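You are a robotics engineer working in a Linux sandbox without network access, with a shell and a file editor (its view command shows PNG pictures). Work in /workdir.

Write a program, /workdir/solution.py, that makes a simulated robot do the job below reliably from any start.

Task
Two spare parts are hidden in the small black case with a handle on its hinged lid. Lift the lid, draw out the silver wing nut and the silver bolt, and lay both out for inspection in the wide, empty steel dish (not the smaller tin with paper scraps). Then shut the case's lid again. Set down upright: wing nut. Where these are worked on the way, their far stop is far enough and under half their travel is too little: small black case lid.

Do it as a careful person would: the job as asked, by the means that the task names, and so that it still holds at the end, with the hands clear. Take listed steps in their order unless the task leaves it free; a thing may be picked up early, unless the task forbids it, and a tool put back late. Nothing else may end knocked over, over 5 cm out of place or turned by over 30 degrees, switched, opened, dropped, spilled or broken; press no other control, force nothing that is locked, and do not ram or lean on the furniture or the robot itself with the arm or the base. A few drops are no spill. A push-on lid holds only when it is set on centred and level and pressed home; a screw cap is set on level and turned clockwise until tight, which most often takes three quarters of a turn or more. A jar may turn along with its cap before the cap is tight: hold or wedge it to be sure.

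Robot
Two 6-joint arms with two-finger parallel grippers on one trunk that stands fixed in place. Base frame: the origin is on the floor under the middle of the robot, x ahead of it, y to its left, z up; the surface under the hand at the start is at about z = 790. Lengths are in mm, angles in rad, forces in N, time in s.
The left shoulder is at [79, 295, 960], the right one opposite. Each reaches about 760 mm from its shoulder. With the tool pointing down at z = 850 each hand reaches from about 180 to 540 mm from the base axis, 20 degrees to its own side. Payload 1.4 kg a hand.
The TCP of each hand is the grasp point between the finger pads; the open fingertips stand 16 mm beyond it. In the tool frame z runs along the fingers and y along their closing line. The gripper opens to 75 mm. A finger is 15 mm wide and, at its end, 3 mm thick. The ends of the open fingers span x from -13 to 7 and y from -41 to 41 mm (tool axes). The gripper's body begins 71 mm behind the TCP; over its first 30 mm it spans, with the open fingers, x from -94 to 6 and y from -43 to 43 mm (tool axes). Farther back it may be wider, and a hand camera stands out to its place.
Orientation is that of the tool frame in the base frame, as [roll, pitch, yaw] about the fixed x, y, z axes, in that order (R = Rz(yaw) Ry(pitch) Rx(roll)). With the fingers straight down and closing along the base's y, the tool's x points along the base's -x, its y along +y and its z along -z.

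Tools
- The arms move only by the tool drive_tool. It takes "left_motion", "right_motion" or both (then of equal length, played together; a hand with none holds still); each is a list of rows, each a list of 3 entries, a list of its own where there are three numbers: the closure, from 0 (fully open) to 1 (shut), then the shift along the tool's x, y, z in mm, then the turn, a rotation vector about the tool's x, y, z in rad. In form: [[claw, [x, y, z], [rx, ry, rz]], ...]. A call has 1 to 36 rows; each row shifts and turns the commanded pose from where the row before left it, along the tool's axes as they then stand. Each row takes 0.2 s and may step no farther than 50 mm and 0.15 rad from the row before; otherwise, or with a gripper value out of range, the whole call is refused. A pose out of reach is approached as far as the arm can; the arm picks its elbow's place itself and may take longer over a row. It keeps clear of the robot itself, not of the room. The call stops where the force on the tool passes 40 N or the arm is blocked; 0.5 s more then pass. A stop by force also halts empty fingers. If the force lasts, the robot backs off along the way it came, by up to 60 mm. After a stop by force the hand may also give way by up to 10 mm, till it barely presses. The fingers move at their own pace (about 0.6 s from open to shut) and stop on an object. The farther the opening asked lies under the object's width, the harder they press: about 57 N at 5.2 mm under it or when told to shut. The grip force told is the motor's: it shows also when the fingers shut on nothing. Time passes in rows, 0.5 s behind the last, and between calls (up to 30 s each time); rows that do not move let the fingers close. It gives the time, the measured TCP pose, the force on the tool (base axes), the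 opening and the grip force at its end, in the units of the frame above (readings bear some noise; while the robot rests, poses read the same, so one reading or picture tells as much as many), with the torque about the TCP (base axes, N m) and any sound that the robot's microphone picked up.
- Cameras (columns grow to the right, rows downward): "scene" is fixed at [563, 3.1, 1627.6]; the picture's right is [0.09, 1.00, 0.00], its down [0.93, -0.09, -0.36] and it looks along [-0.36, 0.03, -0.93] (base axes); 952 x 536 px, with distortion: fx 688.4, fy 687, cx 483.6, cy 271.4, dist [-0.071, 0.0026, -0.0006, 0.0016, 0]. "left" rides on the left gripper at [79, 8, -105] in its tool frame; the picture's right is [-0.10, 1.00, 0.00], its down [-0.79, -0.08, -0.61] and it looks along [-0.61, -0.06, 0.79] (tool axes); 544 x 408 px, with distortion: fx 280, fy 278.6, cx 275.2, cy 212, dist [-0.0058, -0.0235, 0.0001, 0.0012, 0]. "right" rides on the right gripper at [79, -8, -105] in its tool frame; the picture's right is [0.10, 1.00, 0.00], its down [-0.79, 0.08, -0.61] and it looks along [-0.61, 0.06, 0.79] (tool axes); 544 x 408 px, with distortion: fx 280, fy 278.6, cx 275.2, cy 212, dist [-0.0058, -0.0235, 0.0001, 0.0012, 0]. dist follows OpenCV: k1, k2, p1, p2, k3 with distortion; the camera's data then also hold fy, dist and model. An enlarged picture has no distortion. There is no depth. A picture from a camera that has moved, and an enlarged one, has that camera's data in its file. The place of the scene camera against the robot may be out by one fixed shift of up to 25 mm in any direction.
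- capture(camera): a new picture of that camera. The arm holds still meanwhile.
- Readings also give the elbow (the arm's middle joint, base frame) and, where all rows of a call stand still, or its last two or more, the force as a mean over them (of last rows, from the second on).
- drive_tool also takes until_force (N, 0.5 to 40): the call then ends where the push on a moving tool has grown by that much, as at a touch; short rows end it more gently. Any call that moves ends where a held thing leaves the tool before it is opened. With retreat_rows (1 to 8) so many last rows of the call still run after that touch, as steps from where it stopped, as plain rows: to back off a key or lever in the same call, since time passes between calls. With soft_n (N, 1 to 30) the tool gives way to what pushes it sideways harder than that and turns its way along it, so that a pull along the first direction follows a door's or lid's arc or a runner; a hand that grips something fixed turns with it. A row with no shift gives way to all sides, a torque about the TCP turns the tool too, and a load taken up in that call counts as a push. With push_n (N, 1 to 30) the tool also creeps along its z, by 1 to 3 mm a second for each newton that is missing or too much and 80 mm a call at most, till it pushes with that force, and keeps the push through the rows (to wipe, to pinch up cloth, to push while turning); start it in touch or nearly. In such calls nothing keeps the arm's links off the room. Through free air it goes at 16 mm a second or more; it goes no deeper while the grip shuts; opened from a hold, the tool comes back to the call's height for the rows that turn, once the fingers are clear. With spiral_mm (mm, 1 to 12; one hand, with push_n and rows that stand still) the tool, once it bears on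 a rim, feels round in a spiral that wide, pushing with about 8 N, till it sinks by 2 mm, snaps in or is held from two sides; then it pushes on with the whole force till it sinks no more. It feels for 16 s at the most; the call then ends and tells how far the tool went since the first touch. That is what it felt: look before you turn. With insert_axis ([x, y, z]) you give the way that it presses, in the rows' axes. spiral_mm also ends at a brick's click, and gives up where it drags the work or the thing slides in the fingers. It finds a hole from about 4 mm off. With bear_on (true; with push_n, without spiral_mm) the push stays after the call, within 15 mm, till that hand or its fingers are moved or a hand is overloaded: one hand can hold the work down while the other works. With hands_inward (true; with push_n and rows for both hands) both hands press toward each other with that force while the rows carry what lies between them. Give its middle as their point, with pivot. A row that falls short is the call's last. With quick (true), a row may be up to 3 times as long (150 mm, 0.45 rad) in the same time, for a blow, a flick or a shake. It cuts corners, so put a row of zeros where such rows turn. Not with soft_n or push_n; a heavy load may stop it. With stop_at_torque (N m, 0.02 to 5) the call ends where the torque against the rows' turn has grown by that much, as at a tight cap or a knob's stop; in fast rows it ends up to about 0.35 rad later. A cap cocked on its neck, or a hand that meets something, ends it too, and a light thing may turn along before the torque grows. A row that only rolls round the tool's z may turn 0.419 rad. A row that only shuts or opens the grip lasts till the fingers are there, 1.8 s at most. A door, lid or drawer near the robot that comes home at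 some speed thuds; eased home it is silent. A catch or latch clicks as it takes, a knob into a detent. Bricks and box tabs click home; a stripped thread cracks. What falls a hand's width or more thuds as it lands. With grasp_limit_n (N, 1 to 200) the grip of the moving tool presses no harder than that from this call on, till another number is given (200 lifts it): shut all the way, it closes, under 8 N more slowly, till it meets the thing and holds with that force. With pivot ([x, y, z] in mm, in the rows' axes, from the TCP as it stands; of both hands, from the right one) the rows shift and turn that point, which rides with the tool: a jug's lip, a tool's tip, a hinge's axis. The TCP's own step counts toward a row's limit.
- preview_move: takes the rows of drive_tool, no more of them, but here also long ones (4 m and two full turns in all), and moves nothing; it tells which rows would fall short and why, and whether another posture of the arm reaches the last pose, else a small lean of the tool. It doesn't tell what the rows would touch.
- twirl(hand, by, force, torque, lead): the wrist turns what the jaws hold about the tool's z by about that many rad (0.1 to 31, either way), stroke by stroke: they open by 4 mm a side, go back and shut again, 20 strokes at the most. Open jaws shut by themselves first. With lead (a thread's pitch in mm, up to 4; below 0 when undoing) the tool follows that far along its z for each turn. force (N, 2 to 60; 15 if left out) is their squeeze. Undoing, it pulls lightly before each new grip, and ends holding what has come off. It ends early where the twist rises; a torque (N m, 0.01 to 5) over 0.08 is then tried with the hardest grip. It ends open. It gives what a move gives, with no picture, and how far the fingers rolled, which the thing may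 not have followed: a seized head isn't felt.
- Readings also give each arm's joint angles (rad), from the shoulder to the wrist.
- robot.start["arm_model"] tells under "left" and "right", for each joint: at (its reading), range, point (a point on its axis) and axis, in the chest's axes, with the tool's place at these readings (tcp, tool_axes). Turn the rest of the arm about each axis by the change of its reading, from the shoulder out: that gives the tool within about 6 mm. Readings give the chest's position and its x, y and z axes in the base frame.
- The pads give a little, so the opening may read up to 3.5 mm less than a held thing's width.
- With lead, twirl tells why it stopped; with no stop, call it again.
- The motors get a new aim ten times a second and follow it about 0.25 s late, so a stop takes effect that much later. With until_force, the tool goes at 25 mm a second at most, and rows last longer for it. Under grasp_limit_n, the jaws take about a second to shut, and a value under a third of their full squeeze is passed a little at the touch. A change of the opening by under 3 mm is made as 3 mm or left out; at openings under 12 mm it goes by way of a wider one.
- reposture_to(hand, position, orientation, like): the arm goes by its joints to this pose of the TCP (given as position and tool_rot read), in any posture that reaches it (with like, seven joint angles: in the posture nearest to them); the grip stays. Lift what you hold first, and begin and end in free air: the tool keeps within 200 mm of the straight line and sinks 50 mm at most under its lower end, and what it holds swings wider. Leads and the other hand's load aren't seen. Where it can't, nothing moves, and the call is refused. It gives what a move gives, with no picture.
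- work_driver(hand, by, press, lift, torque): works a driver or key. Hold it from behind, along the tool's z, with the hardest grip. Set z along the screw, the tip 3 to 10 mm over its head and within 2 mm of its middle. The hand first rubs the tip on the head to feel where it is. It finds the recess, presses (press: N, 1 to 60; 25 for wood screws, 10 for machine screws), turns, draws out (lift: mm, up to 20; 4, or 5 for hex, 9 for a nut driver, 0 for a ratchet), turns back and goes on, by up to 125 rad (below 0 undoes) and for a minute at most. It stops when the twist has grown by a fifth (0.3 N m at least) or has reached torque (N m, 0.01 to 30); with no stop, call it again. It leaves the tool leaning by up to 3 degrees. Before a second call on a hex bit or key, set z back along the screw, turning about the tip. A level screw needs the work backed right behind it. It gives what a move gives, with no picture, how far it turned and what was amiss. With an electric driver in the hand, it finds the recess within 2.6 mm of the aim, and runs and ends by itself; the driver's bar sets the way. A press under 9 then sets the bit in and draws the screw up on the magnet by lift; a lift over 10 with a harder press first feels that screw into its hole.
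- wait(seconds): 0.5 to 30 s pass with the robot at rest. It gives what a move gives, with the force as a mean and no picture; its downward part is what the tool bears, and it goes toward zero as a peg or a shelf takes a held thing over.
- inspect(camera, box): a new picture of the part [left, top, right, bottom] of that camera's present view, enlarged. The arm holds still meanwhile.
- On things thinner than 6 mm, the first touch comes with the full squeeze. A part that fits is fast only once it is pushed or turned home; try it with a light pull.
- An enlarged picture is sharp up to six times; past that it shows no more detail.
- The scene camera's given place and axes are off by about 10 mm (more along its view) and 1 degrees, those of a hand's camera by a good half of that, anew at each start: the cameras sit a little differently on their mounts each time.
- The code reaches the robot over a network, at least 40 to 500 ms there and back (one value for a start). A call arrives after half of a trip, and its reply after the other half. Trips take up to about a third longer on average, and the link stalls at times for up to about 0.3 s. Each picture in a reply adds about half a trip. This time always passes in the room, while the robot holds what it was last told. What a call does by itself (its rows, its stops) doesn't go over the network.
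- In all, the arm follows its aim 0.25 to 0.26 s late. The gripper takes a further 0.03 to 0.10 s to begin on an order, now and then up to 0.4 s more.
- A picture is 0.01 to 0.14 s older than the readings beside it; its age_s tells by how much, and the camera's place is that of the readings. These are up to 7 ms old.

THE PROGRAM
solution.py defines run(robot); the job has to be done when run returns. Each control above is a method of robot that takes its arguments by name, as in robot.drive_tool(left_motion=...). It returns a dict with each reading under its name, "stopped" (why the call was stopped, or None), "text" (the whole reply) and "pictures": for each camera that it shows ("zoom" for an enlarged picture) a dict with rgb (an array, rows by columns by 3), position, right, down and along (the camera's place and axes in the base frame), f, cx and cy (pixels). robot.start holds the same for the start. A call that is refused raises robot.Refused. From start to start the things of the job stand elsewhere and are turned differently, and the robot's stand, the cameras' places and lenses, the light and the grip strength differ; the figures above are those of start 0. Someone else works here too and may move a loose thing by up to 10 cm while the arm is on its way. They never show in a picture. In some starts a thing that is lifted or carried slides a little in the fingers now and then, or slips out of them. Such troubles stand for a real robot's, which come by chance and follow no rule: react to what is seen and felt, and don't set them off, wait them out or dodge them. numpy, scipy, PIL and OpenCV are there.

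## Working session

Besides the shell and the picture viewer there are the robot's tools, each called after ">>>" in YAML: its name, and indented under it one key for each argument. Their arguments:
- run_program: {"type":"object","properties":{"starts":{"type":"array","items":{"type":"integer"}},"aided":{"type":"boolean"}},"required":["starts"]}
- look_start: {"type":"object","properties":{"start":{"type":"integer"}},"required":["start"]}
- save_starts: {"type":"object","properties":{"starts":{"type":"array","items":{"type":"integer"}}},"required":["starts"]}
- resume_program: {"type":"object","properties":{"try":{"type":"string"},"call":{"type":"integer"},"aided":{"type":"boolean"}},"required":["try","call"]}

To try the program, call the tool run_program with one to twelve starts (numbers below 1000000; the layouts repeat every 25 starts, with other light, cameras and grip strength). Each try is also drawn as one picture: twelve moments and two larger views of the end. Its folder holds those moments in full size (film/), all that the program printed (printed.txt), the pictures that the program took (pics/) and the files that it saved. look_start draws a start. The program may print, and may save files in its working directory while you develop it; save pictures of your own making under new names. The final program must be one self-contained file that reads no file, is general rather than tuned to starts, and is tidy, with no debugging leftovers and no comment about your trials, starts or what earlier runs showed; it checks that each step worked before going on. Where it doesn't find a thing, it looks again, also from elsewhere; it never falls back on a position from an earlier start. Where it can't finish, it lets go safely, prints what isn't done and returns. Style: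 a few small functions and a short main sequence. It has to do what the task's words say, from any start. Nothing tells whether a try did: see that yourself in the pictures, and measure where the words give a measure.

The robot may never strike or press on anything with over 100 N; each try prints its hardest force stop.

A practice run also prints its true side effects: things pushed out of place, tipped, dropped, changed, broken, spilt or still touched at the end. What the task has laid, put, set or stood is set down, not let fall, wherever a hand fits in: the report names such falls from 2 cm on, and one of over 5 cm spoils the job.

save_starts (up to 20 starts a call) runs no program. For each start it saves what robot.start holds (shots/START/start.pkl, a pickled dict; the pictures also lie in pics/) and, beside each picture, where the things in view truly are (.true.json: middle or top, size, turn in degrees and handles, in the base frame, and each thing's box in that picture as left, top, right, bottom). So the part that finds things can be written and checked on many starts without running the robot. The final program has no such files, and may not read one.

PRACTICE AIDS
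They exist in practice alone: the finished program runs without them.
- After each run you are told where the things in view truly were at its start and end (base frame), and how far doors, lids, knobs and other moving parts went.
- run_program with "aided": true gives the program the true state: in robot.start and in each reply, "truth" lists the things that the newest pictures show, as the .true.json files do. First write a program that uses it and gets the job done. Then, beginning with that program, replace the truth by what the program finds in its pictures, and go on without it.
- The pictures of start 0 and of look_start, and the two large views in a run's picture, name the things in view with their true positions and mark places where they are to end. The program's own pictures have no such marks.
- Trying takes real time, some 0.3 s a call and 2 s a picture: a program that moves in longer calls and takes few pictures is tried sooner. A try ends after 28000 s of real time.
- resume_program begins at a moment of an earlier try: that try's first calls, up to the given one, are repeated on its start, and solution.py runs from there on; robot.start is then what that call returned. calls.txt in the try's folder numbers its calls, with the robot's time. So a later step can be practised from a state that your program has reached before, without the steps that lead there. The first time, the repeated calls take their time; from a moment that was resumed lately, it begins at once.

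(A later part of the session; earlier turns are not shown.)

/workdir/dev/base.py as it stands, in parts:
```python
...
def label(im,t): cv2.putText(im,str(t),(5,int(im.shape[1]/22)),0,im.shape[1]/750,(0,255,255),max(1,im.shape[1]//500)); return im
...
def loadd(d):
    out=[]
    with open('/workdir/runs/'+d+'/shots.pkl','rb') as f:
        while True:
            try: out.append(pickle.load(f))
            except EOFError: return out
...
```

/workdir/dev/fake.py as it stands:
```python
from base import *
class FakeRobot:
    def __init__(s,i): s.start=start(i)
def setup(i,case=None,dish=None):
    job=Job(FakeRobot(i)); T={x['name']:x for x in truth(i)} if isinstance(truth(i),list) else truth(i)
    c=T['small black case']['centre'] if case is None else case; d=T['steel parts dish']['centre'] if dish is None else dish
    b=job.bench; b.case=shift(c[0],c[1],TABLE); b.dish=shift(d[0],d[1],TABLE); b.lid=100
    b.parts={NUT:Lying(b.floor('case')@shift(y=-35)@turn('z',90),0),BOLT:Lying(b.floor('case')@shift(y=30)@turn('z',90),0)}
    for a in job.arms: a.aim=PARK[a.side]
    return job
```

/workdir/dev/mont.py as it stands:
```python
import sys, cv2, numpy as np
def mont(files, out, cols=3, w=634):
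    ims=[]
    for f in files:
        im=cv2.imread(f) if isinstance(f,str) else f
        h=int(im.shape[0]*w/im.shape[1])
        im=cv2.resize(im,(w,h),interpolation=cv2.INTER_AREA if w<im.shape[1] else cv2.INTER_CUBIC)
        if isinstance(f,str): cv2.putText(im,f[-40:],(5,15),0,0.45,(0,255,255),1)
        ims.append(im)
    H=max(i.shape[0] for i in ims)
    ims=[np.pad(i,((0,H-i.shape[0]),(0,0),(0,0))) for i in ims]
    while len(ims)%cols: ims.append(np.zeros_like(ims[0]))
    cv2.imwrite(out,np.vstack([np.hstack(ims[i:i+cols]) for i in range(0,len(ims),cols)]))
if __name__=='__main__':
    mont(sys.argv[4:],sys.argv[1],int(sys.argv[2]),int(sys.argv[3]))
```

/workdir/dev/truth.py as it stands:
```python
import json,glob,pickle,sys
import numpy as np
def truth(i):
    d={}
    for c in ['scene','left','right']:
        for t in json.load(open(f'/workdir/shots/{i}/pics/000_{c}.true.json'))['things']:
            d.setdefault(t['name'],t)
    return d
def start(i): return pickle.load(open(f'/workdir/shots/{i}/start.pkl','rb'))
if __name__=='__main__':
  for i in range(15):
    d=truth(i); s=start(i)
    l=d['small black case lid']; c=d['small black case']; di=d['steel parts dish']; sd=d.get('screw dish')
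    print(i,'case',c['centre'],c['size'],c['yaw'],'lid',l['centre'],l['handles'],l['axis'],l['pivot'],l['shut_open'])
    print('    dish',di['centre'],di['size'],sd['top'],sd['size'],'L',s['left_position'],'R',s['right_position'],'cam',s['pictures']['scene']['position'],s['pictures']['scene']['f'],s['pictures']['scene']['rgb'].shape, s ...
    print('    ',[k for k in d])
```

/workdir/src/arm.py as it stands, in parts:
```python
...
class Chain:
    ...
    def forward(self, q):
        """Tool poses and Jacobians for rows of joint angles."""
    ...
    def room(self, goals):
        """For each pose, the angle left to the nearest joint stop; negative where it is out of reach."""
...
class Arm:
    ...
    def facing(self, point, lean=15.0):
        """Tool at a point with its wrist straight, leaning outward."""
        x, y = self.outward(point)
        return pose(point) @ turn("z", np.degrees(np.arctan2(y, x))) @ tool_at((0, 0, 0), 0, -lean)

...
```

```bash
cd /workdir; for d in runs/014_*; do echo == $d; grep -v '^    \|  File\|view_case' $d/log.txt | tail -n +8 | cut -c1-170; done
```

```text
== runs/014_start0
  case 0.972027972027972 100.02870025771709 [400.7  85.1 793.1]
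  part wing nut case 0.81 [399.9  49.7 798.7] 88 0
grasp wing nut left [175.9  15.   -1.1] [0.  0.  1.3]
> pick wing nut call 23
  case 0.9108910891089109 99.62807973602668 [403.1  88.9 792.1]
  part wing nut case 0.86 [401.9  54.  798.3] 89 0
  part wing nut case 0.85 [400.9  56.9 798.7] 89 0
  part wing nut case 0.76 [400.6  58.4 798.3] 87 0
  miss [-1.5  0.3 -0.7] tips -0.4 reading [-0.   0.  -0.9]
  grip 11.6
  lifted 11.6
   truth [('wing nut', [395.0, 69.0, 845.0], -90.0, 1, [835.0, 855.0]), ('bolt', [401.0, 130.0, 803.0], -90.0, 0, [794.0, 811.0])]
> place wing nut call 36
  carried 11.6
  dish 0.9107142857142857 [ 392.1 -107.9  796.9]
  touched [ 0.5 -1.  -0.3] 11.6
  part wing nut dish 0.7 [ 370.8 -106.5  810.4] 116 0
   truth [('wing nut', [373.0, -96.0, 814.0], -59.0, 0, [804.0, 823.0]), ('bolt', [401.0, 130.0, 803.0], -90.0, 0, [794.0, 811.0])]
  case 0.9428571428571428 99.99767312695369 [403.   88.2 794.3]
  part bolt case 0.55 [403.3 116.6 797.3] 90 0
grasp bolt left [175.9  15.   -1.1] [3.  0.  1.3]
> pick bolt call 50
  case 0.8444444444444444 98.69537909128354 [403.3  89.9 796.1]
  part bolt case 0.63 [403.6 120.9 799.1] 90 0
  part bolt case 0.55 [402.8 120.7 798.2] 89 0
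  part bolt case 0.44 [401.2 122.3 797.5] 90 0
  miss [-2.   2.4 -0.3] tips -0.6 reading [-0.3  0.7 -0.4]
  grip 8.4
  lifted 8.4
   truth [('wing nut', [373.0, -96.0, 814.0], -59.0, 0, [804.0, 823.0]), ('bolt', [397.0, 133.0, 848.0], -90.0, 2, [838.0, 857.0])]
> place bolt call 64
  carried 8.4
  dish 0.9383561643835616 [ 395.2 -106.9  797.2]
  touched [0.6 0.2 0.8] 8.4
  part bolt dish 0.68 [416.3 -96.2 810.4] 121 0
   truth [('wing nut', [373.0, -96.0, 814.0], -59.0, 0, [804.0, 823.0]), ('bolt', [417.0, -83.0, 813.0], -59.0, 0, [804.0, 821.0])]
  case 0.9940828402366864 100.0298064849574 [402.6  86.6 793. ]
> swing_by_edge  call 77
  case 0.978494623655914 100.39319114299495 [404.5  88.7 791.9]
  case 0.9637305699481865 79.63635327739938 [402.6  84.6 792.5]
> lower_by_handle  call 84
   [call 88 heard: thud]
  case 0.9848484848484849 0.01718960832763023 [406.2  85.3 793.5]
cpu 17
== runs/014_start1
  case 0.9657142857142857 100.04450471127507 [450.7 149.9 791.7]
  part wing nut case 0.81 [452.5 114.8 795.9] 92 0
grasp wing nut left [175.6  24.9  -1.9] [0.  0.  2.1]
> pick wing nut call 23
  case 0.782312925170068 100.00514018480847 [447.5 151.2 790.3]
  part wing nut case 0.84 [448.4 117.3 795. ] 93 0
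  part wing nut case 0.81 [448.8 119.8 795.7] 95 0
  part wing nut case 0.65 [449.8 119.1 795. ] 95 0
  miss [ 0.7  0.4 -0.8] tips -1.4 reading [0.3 1.2 0.2]
  grip 11.5
  lifted 11.5
   truth [('wing nut', [445.0, 116.0, 851.0], -91.0, 4, [841.0, 861.0]), ('bolt', [452.0, 180.0, 803.0], -89.0, 0, [794.0, 811.0])]
> place wing nut call 37
  carried 11.5
  dish 0.9682539682539683 [ 391.5 -191.4  797. ]
   truth [('wing nut', [365.0, -189.0, 857.0], -85.0, 2, [847.0, 867.0]), ('bolt', [452.0, 180.0, 803.0], -89.0, 0, [794.0, 811.0])]
TROUBLE the left arm does not reach [ 370. -186.  866.]
  case 0.949438202247191 100.04027639623843 [453.1 150.9 792.1]
  part bolt case 0.54 [451.5 180.1 796.9] 95 0
grasp bolt left [175.6  24.9  -1.9] [3.  0.  2.1]
> pick bolt call 43
  case 0.8125 99.95828265159635 [452.2 152.4 788.9]
  part bolt case 0.51 [450.6 183.  794.6] 93 0
  part bolt case 0.4 [451.9 179.3 793.5] 94 0
  part bolt case 0.19 [451.3 176.3 793.3] 97 0
   truth [('wing nut', [366.0, -189.0, 814.0], -85.0, 0, [804.0, 823.0]), ('bolt', [452.0, 180.0, 803.0], -89.0, 0, [794.0, 811.0])]
TROUBLE the bolt is not where it was
  case 0.9742268041237113 100.01512073268088 [453.  149.3 791.2]
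  part bolt case 0.56 [451.8 179.  795.4] 95 0
grasp bolt left [175.6  24.9  -1.9] [3.  0.  2.1]
> pick bolt call 59
  case 0.8515625 99.99080406238505 [452.6 151.5 789.7]
  part bolt case 0.51 [451.1 181.4 795.2] 94 0
  part bolt case 0.36 [450.9 177.7 792.8] 92 0
  part bolt case 0.19 [452.8 177.6 793.2] 90 0
   truth [('wing nut', [366.0, -189.0, 814.0], -85.0, 0, [804.0, 823.0]), ('bolt', [452.0, 180.0, 803.0], -89.0, 0, [794.0, 811.0])]
TROUBLE the bolt is not where it was
  case 0.9846938775510204 100.00579978819654 [453.  149.  791.1]
  part bolt case 0.55 [451.6 178.5 795.4] 95 0
grasp bolt left [175.6  24.9  -1.9] [3.  0.  2.1]
> pick bolt call 76
  case 0.8203125 100.00842035052351 [452.5 152.6 789.4]
  part bolt case 0.5 [450.8 182.2 794.7] 94 0
  part bolt case 0.38 [451.5 180.2 793.9] 92 0
  part bolt case 0.18 [451.4 177.  793.5] 95 0
   truth [('wing nut', [366.0, -189.0, 814.0], -85.0, 0, [804.0, 823.0]), ('bolt', [452.0, 180.0, 803.0], -89.0, 0, [794.0, 811.0])]
TROUBLE the bolt is not where it was
  case 0.9844559585492227 100.01565295054418 [453.  149.1 791.2]
  part bolt case 0.57 [451.7 178.7 795.6] 94 0
grasp bolt left [175.6  24.9  -1.9] [3.  0.  2.1]
> pick bolt call 94
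  case 0.8582677165354331 99.66090811931325 [453.6 151.  790.8]
  part bolt case 0.51 [452.1 181.5 796.5] 94 0
  part bolt case 0.34 [450.4 183.  795.5] 95 0
  part bolt case 0.11 [451.1 179.4 793.3] 94 0
   truth [('wing nut', [366.0, -189.0, 814.0], -85.0, 0, [804.0, 823.0]), ('bolt', [452.0, 180.0, 803.0], -89.0, 0, [794.0, 811.0])]
TROUBLE the bolt is not where it was
  case 0.9847715736040609 100.01100705385062 [453.2 149.4 791.8]
  part bolt case 0.51 [451.2 177.2 796.2] 94 0
grasp bolt left [175.6  24.9  -1.9] [3.  0.  2.1]
> pick bolt call 113
  case 0.8244274809160306 100.01634405598126 [452.1 151.7 789.3]
  part bolt case 0.53 [450.5 181.5 794.4] 93 0
  part bolt case 0.35 [451.  180.6 794.1] 94 0
  part bolt case 0.18 [451.6 176.  793.1] 96 0
   truth [('wing nut', [366.0, -189.0, 814.0], -85.0, 0, [804.0, 823.0]), ('bolt', [452.0, 180.0, 803.0], -89.0, 0, [794.0, 811.0])]
TROUBLE the bolt is not where it was
  case 0.9845360824742269 100.00814058680356 [452.8 149.3 791.3]
  part bolt case 0.55 [451.3 178.9 795.7] 95 0
grasp bolt left [175.6  24.9  -1.9] [3.  0.  2.1]
> pick bolt call 129
  case 0.8294573643410853 99.9906151387097 [451.9 151.5 789.2]
  part bolt case 0.51 [450.3 181.  794.2] 93 0
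  part bolt case 0.35 [450.7 179.3 793.4] 92 0
  part bolt case 0.19 [450.9 176.9 793.4] 96 0
   truth [('wing nut', [366.0, -189.0, 814.0], -85.0, 0, [804.0, 823.0]), ('bolt', [452.0, 180.0, 803.0], -89.0, 0, [794.0, 811.0])]
TROUBLE the bolt is not where it was
Traceback (most recent call last):
<run_path>.Trouble: the bolt is lost
cpu 28
== runs/014_start14
  case 0.9710982658959537 100.03319422277848 [348.8 105.5 789. ]
  part wing nut case 0.81 [351.1  70.3 793.5] 93 0
grasp wing nut left [175.9  15.   -1.1] [0.  0.  1.3]
> pick wing nut call 23
  case 0.9881656804733728 100.04888381126445 [347.  107.1 790. ]
  part wing nut case 0.82 [349.1  70.9 794.2] 93 0
  part wing nut case 0.85 [350.1  72.9 795.2] 95 0
  part wing nut case 0.76 [351.7  72.  793.5] 93 0
  miss [ 1.5 -1.9 -1.6] tips -1.7 reading [ 1.1 -0.3  0.3]
  grip 11.2
  lifted 11.2
   truth [('wing nut', [347.0, 68.0, 854.0], -89.0, 3, [844.0, 864.0]), ('bolt', [353.0, 130.0, 803.0], -89.0, 0, [794.0, 811.0])]
> place wing nut call 36
  carried 11.2
  dish 0.9344262295081968 [316.6 -85.7 790.2]
  touched [0.7 1.1 4.1] 11.2
  part wing nut dish 0.72 [295.7 -91.1 803.2] 122 0
   truth [('wing nut', [296.0, -94.0, 814.0], -63.0, 0, [804.0, 823.0]), ('bolt', [353.0, 130.0, 803.0], -89.0, 0, [794.0, 811.0])]
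  case 0.9652777777777778 99.99681552373804 [349.4 106.7 789.6]
  part bolt case 0.55 [347.5 135.  793.7] 95 0
grasp bolt left [175.9  15.   -1.1] [3.  0.  1.3]
> pick bolt call 50
  case 0.8203125 101.61627647759066 [350.4 105.  788.3]
  part bolt case 0.62 [348.4 133.4 792.8] 95 0
  part bolt case 0.53 [349.9 134.4 793.2] 95 0
  part bolt case 0.42 [350.7 134.4 793.3] 94 0
  miss [-1.   0.7 -0.3] tips -0.3 reading [-1.1  1.6 -0.4]
  grip 8.4
  lifted 8.4
   truth [('wing nut', [296.0, -94.0, 814.0], -63.0, 0, [804.0, 823.0]), ('bolt', [346.0, 134.0, 853.0], -89.0, 1, [843.0, 862.0])]
> place bolt call 63
  carried 8.0
  dish 0.9144736842105263 [318.  -84.4 793.4]
  touched [-0.3 -0.7  1.8] 8.4
  part bolt dish 0.52 [340.4 -74.  806.7] 120 0
   truth [('wing nut', [296.0, -94.0, 814.0], -63.0, 0, [804.0, 823.0]), ('bolt', [341.0, -78.0, 813.0], -64.0, 0, [804.0, 821.0])]
  case 0.9583333333333334 100.01108468933501 [350.  106.1 789.8]
> swing_by_edge  call 76
  case 0.9945945945945946 100.70227450103346 [349.6 101.9 789.3]
  case 0.9526627218934911 75.07422062653754 [348.2 103.  787.6]
> lower_by_handle  call 83
  case 1.0 0.020791407116661106 [349.3 103.8 789.1]
cpu 15
== runs/014_start6
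  case 0.9883040935672515 100.04337189780159 [454.4 103.7 794.8]
  part wing nut case 0.82 [453.8  69.1 797.8] 89 0
grasp wing nut right [-175.9   15.  -178.9] [-0.   0.   1.3]
> pick wing nut call 23
  case 0.8870967741935484 100.14572718691699 [447.3  99.3 792.1]
  part wing nut case 0.78 [447.4  63.4 795.7] 88 0
  part wing nut case 0.73 [448.5  62.  795.9] 89 0
  part wing nut case 0.19 [443.9  57.6 808. ] 75 0
   truth [('wing nut', [451.0, 65.0, 804.0], -90.0, 0, [794.0, 813.0]), ('bolt', [451.0, 130.0, 803.0], -90.0, 0, [794.0, 811.0])]
TROUBLE the wing nut is not where it was
  case 0.9881656804733728 100.02102532138922 [454.  103.8 794.5]
  part wing nut case 0.83 [454.   68.7 797.3] -91 0
grasp wing nut right [-175.9   15.     1.1] [0.  0.  1.3]
> pick wing nut call 44
  case 0.8809523809523809 100.13100995634997 [446.9  99.4 792.4]
  part wing nut case 0.79 [447.5  63.1 796.4] -89 0
  part wing nut case 0.73 [448.5  62.7 796.9] -88 0
  part wing nut case 0.74 [451.   61.4 795.5] -89 0
  miss [-3.6  1.1 -0.3] tips -1.4 reading [-1.9 -1.2  0.8]
  grip 11.5
  lifted 11.5
   truth [('wing nut', [448.0, 65.0, 863.0], -90.0, 6, [853.0, 873.0]), ('bolt', [451.0, 130.0, 803.0], -90.0, 0, [794.0, 811.0])]
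> place wing nut call 62
  carried 11.5
  dish 0.9285714285714286 [ 452.1 -246.5  788.6]
  touched [ 2.9 -0.2  1.7] 11.5
  part wing nut dish 0.73 [ 446.3 -268.2  803.3] 180 0
   truth [('wing nut', [449.0, -269.0, 814.0], 178.0, 0, [804.0, 823.0]), ('bolt', [451.0, 130.0, 803.0], -90.0, 0, [794.0, 811.0])]
  case 0.9764705882352941 100.0168102469513 [453.9 103.3 794.3]
  part bolt case 0.65 [455.1 133.1 799.7] 90 0
grasp bolt right [-175.3   31.9 -177.5] [3.  0.  2.6]
> pick bolt call 77
  case 0.9557522123893806 100.02858854619637 [451.1  99.9 791.9]
  part bolt case 0.54 [449.4 137.4 794.3] 94 0
   truth [('wing nut', [449.0, -269.0, 814.0], 178.0, 0, [804.0, 823.0]), ('bolt', [451.0, 130.0, 803.0], -90.0, 0, [794.0, 811.0])]
TROUBLE the bolt has been moved
grasp bolt right [-175.3   31.9 -177.5] [3.  0.  2.6]
> pick bolt call 81
  case 0.9007633587786259 100.00209940677607 [450.9 100.7 791.9]
  part bolt case 0.58 [448.7 139.9 791.9] 94 0
  part bolt case 0.54 [449.6 142.4 792.1] 94 0
  part bolt case 0.5 [451.2 134.9 797. ] 94 0
  miss [-7.7  2.3  2.3] tips 6.1 reading [-4.   1.1 -5.9]
  part bolt case 0.48 [449.5 142.1 794.2] 92 0
  part bolt case 0.25 [451.7 135.3 799.5] 96 0
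   truth [('wing nut', [449.0, -269.0, 814.0], 178.0, 0, [804.0, 823.0]), ('bolt', [451.0, 130.0, 803.0], -90.0, 0, [794.0, 811.0])]
TROUBLE the bolt is not where it was
  case 0.9820359281437125 100.0316436028549 [453.9 103.4 794.2]
  part bolt case 0.64 [454.8 132.9 799.9] 90 0
grasp bolt right [-175.3   31.9 -177.5] [3.  0.  2.6]
> pick bolt call 109
  case 0.9545454545454546 100.0145860109374 [450.8  99.4 792.1]
  part bolt case 0.57 [449.1 130.2 797. ] 94 0
  part bolt case 0.57 [450.  135.9 797.2] 92 0
  part bolt case 0.51 [450.6 132.1 797.7] 93 0
  miss [-5.3  0.5  1.8] tips 0.8 reading [-2.4  0.1 -0.7]
  part bolt case 0.51 [450.  138.4 795.2] 92 0
  part bolt case 0.3 [449.3 127.3 805. ] 96 0
   truth [('wing nut', [449.0, -269.0, 814.0], 178.0, 0, [804.0, 823.0]), ('bolt', [450.0, 129.0, 803.0], -90.0, 0, [794.0, 811.0])]
TROUBLE the bolt is not where it was
  case 0.9819277108433735 100.03713153822514 [453.7 102.5 794.7]
  part bolt case 0.64 [455.7 132.  799.4] 92 0
grasp bolt right [-171.2   24.7 -176.3] [3.  0.  2.1]
> pick bolt call 139
  case 0.9440559440559441 100.03915309044704 [450.4  99.2 792.2]
  part bolt case 0.61 [448.5 133.9 794.8] 93 0
  part bolt case 0.57 [448.9 135.4 794.5] 92 0
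  part bolt case 0.63 [452.  125.7 798.2] 93 0
  miss [-8.6  6.5  1.1] tips 3.7 reading [-1.3  3.5 -6.2]
  part bolt case 0.57 [448.5 131.3 797. ] 91 0
  part bolt case 0.57 [451.6 128.7 796.5] 93 0
  miss [-4.4  1.5 -0.9] tips 0.1 reading [-1.6 -1.4 -1.5]
  part bolt case 0.57 [449.9 132.3 796.3] 92 0
  part bolt case 0.58 [450.9 125.2 798.4] 93 0
  miss [-8.6  0.5  0.2] tips 3.4 reading [-3.1 -0.4 -4.7]
  grip 0.0
  lifted 0.0
   truth [('wing nut', [449.0, -269.0, 814.0], 178.0, 0, [804.0, 823.0]), ('bolt', [449.0, 129.0, 803.0], -90.0, 0, [794.0, 811.0])]
TROUBLE the bolt is not in the hand
  case 0.99375 100.03802380883573 [453.2 102.8 794.4]
  part bolt case 0.65 [452.7 131.9 799.8] 91 0
grasp bolt right [-175.3   31.9 -177.5] [3.  0.  2.6]
> pick bolt call 180
  case 0.8615384615384616 100.00144351950534 [451.5  97.6 791.9]
  part bolt case 0.61 [448.6 130.  796.8] 93 0
  part bolt case 0.55 [448.8 135.6 794.6] 94 0
  part bolt case 0.49 [451.8 135.4 796.6] 93 0
  miss [-6.2 -1.2  1.2] tips 3.1 reading [-6.9 -4.3 -0.5]
  part bolt case 0.55 [450.5 140.7 794.5] 93 0
  part bolt case 0.25 [450.1 147.  804.6] 91 0
   truth [('wing nut', [449.0, -269.0, 814.0], 178.0, 0, [804.0, 823.0]), ('bolt', [450.0, 130.0, 803.0], -91.0, 0, [794.0, 811.0])]
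TROUBLE the bolt is not where it was
  case 0.968 100.02579364707776 [455.5 103.2 794.2]
  part bolt case 0.64 [454.4 132.2 799.7] 89 0
grasp bolt right [-175.6   24.9 -178.1] [3.  0.  2.1]
> pick bolt call 209
  case 0.9859154929577465 100.32907418605636 [451.1  99.7 791.9]
  part bolt case 0.61 [448.4 133.2 795. ] 93 0
   truth [('wing nut', [449.0, -269.0, 814.0], 178.0, 0, [804.0, 823.0]), ('bolt', [450.0, 130.0, 803.0], -91.0, 0, [794.0, 811.0])]
TROUBLE the right arm does not reach [446. 130. 853.]
Traceback (most recent call last):
<run_path>.Trouble: the bolt is lost
cpu 40
```

```bash
cd /workdir/dev; python3 - <<'E'
from base import *
ims=[]
for d in ('014_start1','014_start6'):
    S=loadd(d)
    idx=[i for i,s in enumerate(S) if s['tag'].startswith('pick') and s['pic']['f']>330]
    print(d,[(i,S[i]['call']) for i in idx])
    for i in (idx[3:6] if d=='014_start1' else idx[1:3]+idx[7:14]):
        s=S[i]; ims.append(label(s['pic']['rgb'][...,::-1].copy(),f"{d[4:]} {i} c{s['call']} {s['tag']}"))
mont(ims,'m.png',4,500)
E
```

```text
014_start1 [(8, 26), (9, 29), (10, 35), (16, 46), (17, 49), (18, 55), (22, 62), (23, 65), (24, 72), (28, 79), (29, 82), (30, 90), (34, 97), (35, 100), (36, 109), (40, 116), (41, 119), (42, 125), (46, 132), (47, 135), (48, 142), (49, 145)]
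014_start6 [(8, 27), (9, 30), (10, 39), (14, 48), (15, 51), (16, 60), (23, 81), (25, 84), (26, 87), (27, 93), (28, 95), (29, 104), (33, 113), (34, 116), (35, 123), (36, 125), (37, 134), (41, 143), (42, 146), (43, 154), (44, 156), (45, 163), (46, 165), (47, 173), (51, 184), (52, 187), (53, 196), (54, 198), (55, 204), (59, 213), (60, 215)]
```

View /workdir/dev/m.png

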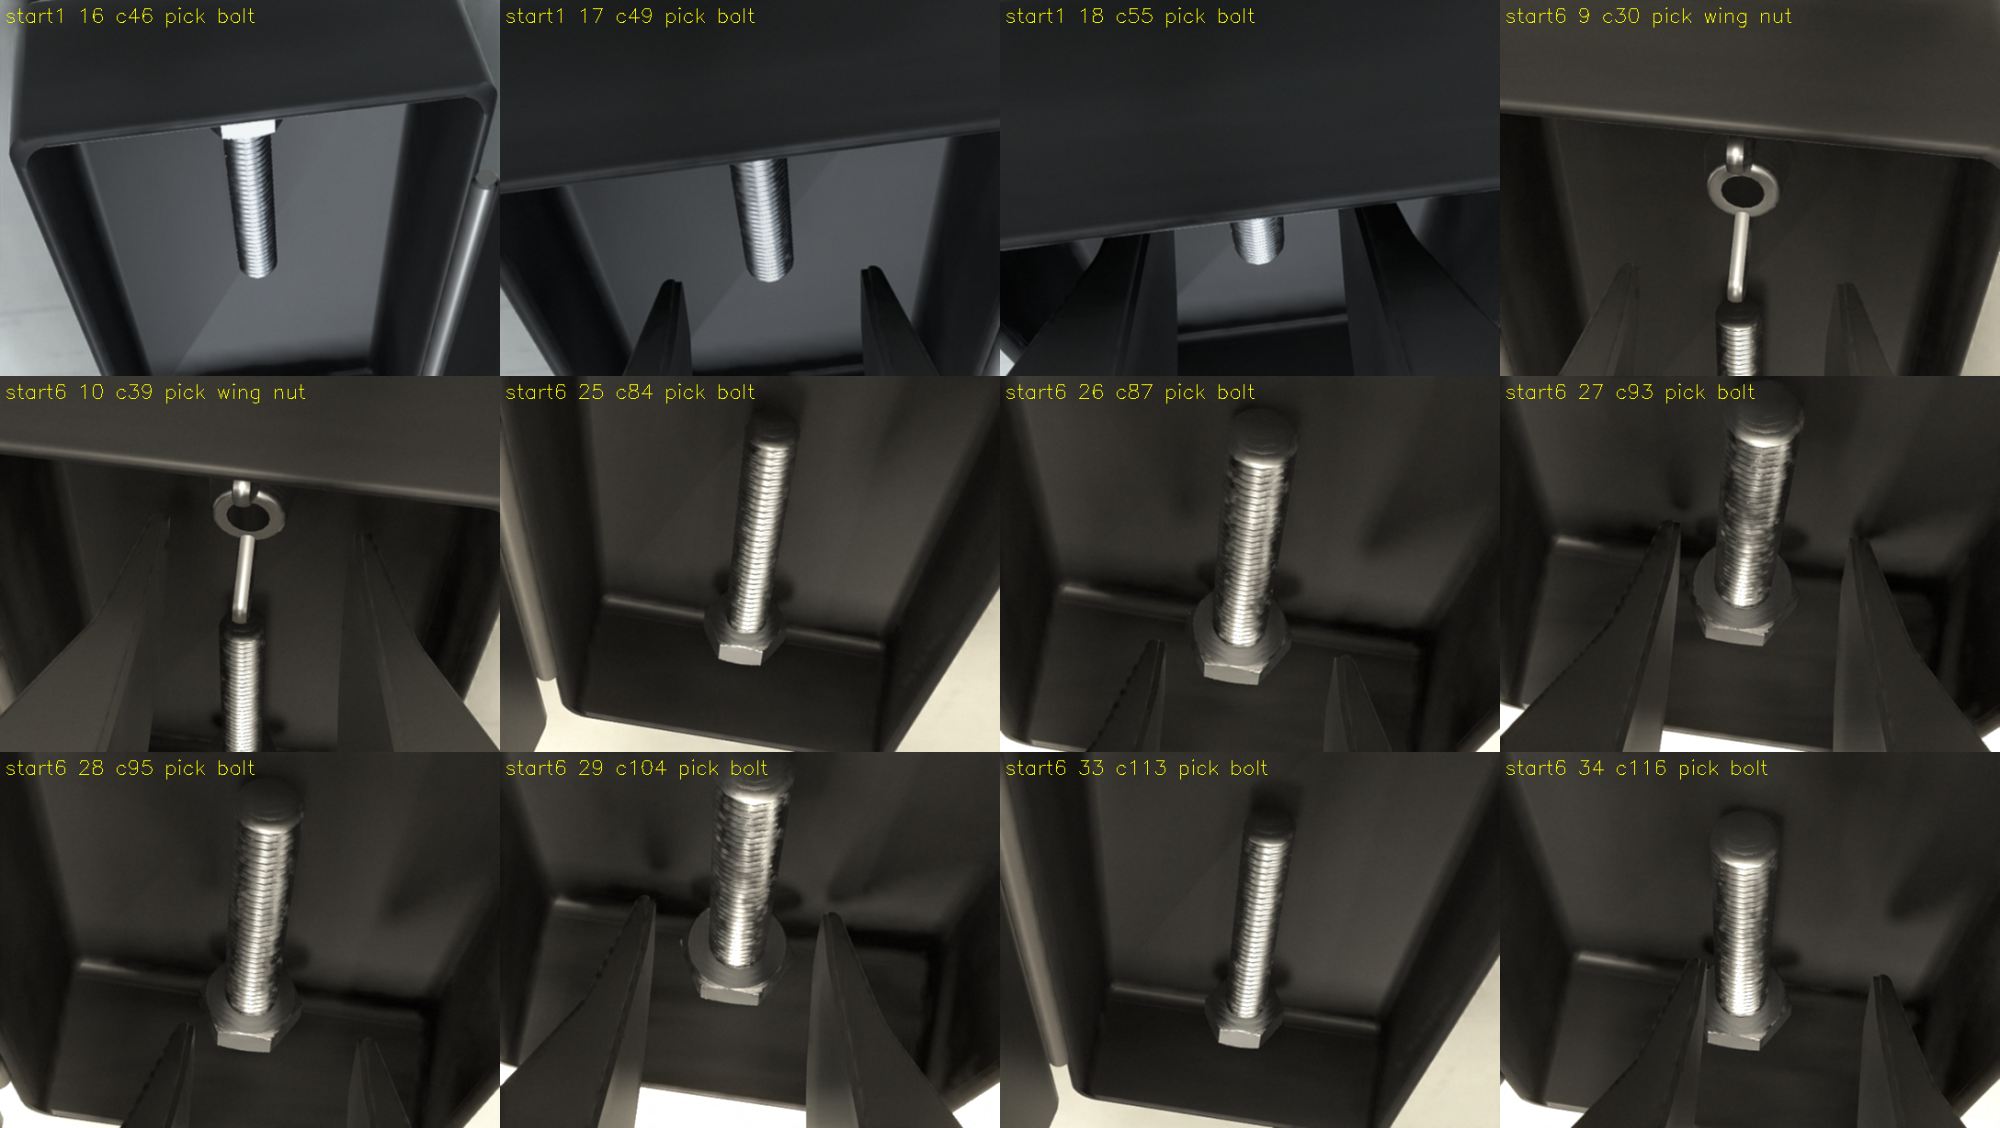

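```bash
cd /workdir/dev; grep -n "^3[0-9] " ../runs/014_start6/calls.txt | head -12; cat > t.py <<'E'
from fake import *
job=setup(0); c=job.left.chain
print(c.low,c.high,c.zero); print(c.points,c.axes)
def ik(c,goals):
        goals = np.reshape(goals, (-1, 4, 4))
        q = np.tile(c.zero, (len(goals), 1))
        for _ in range(30):
            T, J = c.forward(q)
            spin = Rot.from_matrix(goals[:, :3, :3] @ T[:, :3, :3].transpose(0, 2, 1)).as_rotvec()
            miss = np.c_[goals[:, :3, 3] - T[:, :3, 3], 200 * spin]
            step = np.linalg.solve(J @ J.transpose(0, 2, 1) + 25 * np.eye(6), J @ miss[..., None])[..., 0]
            q += step / np.maximum(1, 2 * np.abs(step).max(axis=1, keepdims=True))
        return q,np.linalg.norm(miss,axis=1)
for r in (300,400,450,500,530,560,575):
    T=job.left.facing(np.array([60+r,300,810.]),15); q,m=ik(c,[T]); print(r,q[0],m,c.room([T]))
for d,idx in (('014_start6',(10,16,19,27,29)),('014_start1',(10,12,18)),('014_start0',(10,13,19,22))):
    S=loadd(d); job=setup(int(d.split('start')[1]))
    for i in idx:
        s=S[i]; c=job.arms[s['cam']=='right'].chain; print(d,i,s['tag'],s['cam'],ik(c,[s['aim']])[0][0],'lag',s['tool'][:3,3]-s['aim'][:3,3])
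E
python3 t.py
```

```text
30:30 47.0 s inspect
31:31 48.2 s drive_tool
32:32 49.0 s drive_tool
33:33 49.9 s drive_tool
34:34 50.7 s drive_tool
35:35 51.5 s drive_tool
36:36 52.4 s drive_tool
37:37 53.2 s drive_tool
38:38 54.4 s drive_tool
39:39 54.5 s inspect
[-2.58 -1.54  0.03 -1.54  0.03 -2.06] [3.02 2.06 3.05 1.54 3.11 2.06] [0.23 0.16 1.58 1.39 1.58 0.23]
[[  60.16  299.89  918.9 ]
 [  79.66  295.28  959.8 ]
 [ 121.66  285.28 1220.2 ]
 [ 366.65  227.23 1236.7 ]
 [ 405.44  218.02 1163.  ]
 [ 367.35  227.33 1127.4 ]] [[ 0.    0.   -1.  ]
 [ 0.23  0.97  0.  ]
 [ 0.23  0.97  0.  ]
 [ 0.23  0.97  0.  ]
 [ 0.97 -0.23  0.01]
 [-0.01 -0.01  1.  ]]
300 [-0.    0.26  2.25  0.37  1.57  0.  ] [0.] [0.8]
400 [-0.    0.57  1.77  0.54  1.57  0.  ] [0.] [1.]
450 [-0.    0.74  1.48  0.66  1.57  0.  ] [0.] [0.88]
500 [-0.    0.95  1.1   0.83  1.57  0.  ] [0.] [0.7]
530 [-0.    1.13  0.76  0.99  1.57  0.  ] [0.] [0.54]
560 [-0.    1.19  0.66  1.02  1.57  0.  ] [12.12] [-1.]
575 [-0.    1.56 -0.09  1.4   1.57  0.  ] [27.71] [-1.]
014_start6 10 pick wing nut right [ 0.75  1.08  0.81  1.03  1.39 -0.8 ] lag [-0.09  1.41  5.84]
014_start6 16 pick wing nut right [ 0.75  1.11  0.79  1.03  1.38 -0.85] lag [0.49 1.46 1.63]
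014_start6 19 place wing nut right [0.07 0.46 1.69 0.75 1.57 0.08] lag [-4.14 -1.1  -8.23]
014_start6 27 pick bolt right [ 0.79  1.14  0.79  0.78  1.17 -0.78] lag [ 2.56 -1.21  4.75]
014_start6 29 pick bolt right [ 0.79  1.13  0.8   0.76  1.18 -0.75] lag [4.68 1.35 4.89]
014_start1 10 pick wing nut left [ 0.37  0.59  1.75  0.56  1.21 -1.09] lag [ 1.75 -1.21 -0.16]
014_start1 12 place wing nut left [ 0.99  1.15  0.51  1.08  1.4  -0.37] lag [-1.36  1.22  3.3 ]
014_start1 18 pick bolt left [ 0.22  0.55  1.8   0.62  1.18 -1.26] lag [ 3.4   1.46 -0.01]
014_start0 10 pick wing nut left [ 0.61  0.55  1.79  0.55  1.36 -0.96] lag [ 2.05 -1.53 -0.15]
014_start0 13 place wing nut left [ 0.9   0.9   0.97  0.99  1.49 -0.13] lag [ -2.65   1.3  -12.07]
014_start0 19 pick bolt left [ 0.46  0.46  1.93  0.54  1.32 -1.1 ] lag [ 2.3  -0.45 -0.02]
014_start0 22 place bolt left [ 0.83  1.    0.77  1.07  1.47 -0.2 ] lag [4.46 0.13 0.79]
```

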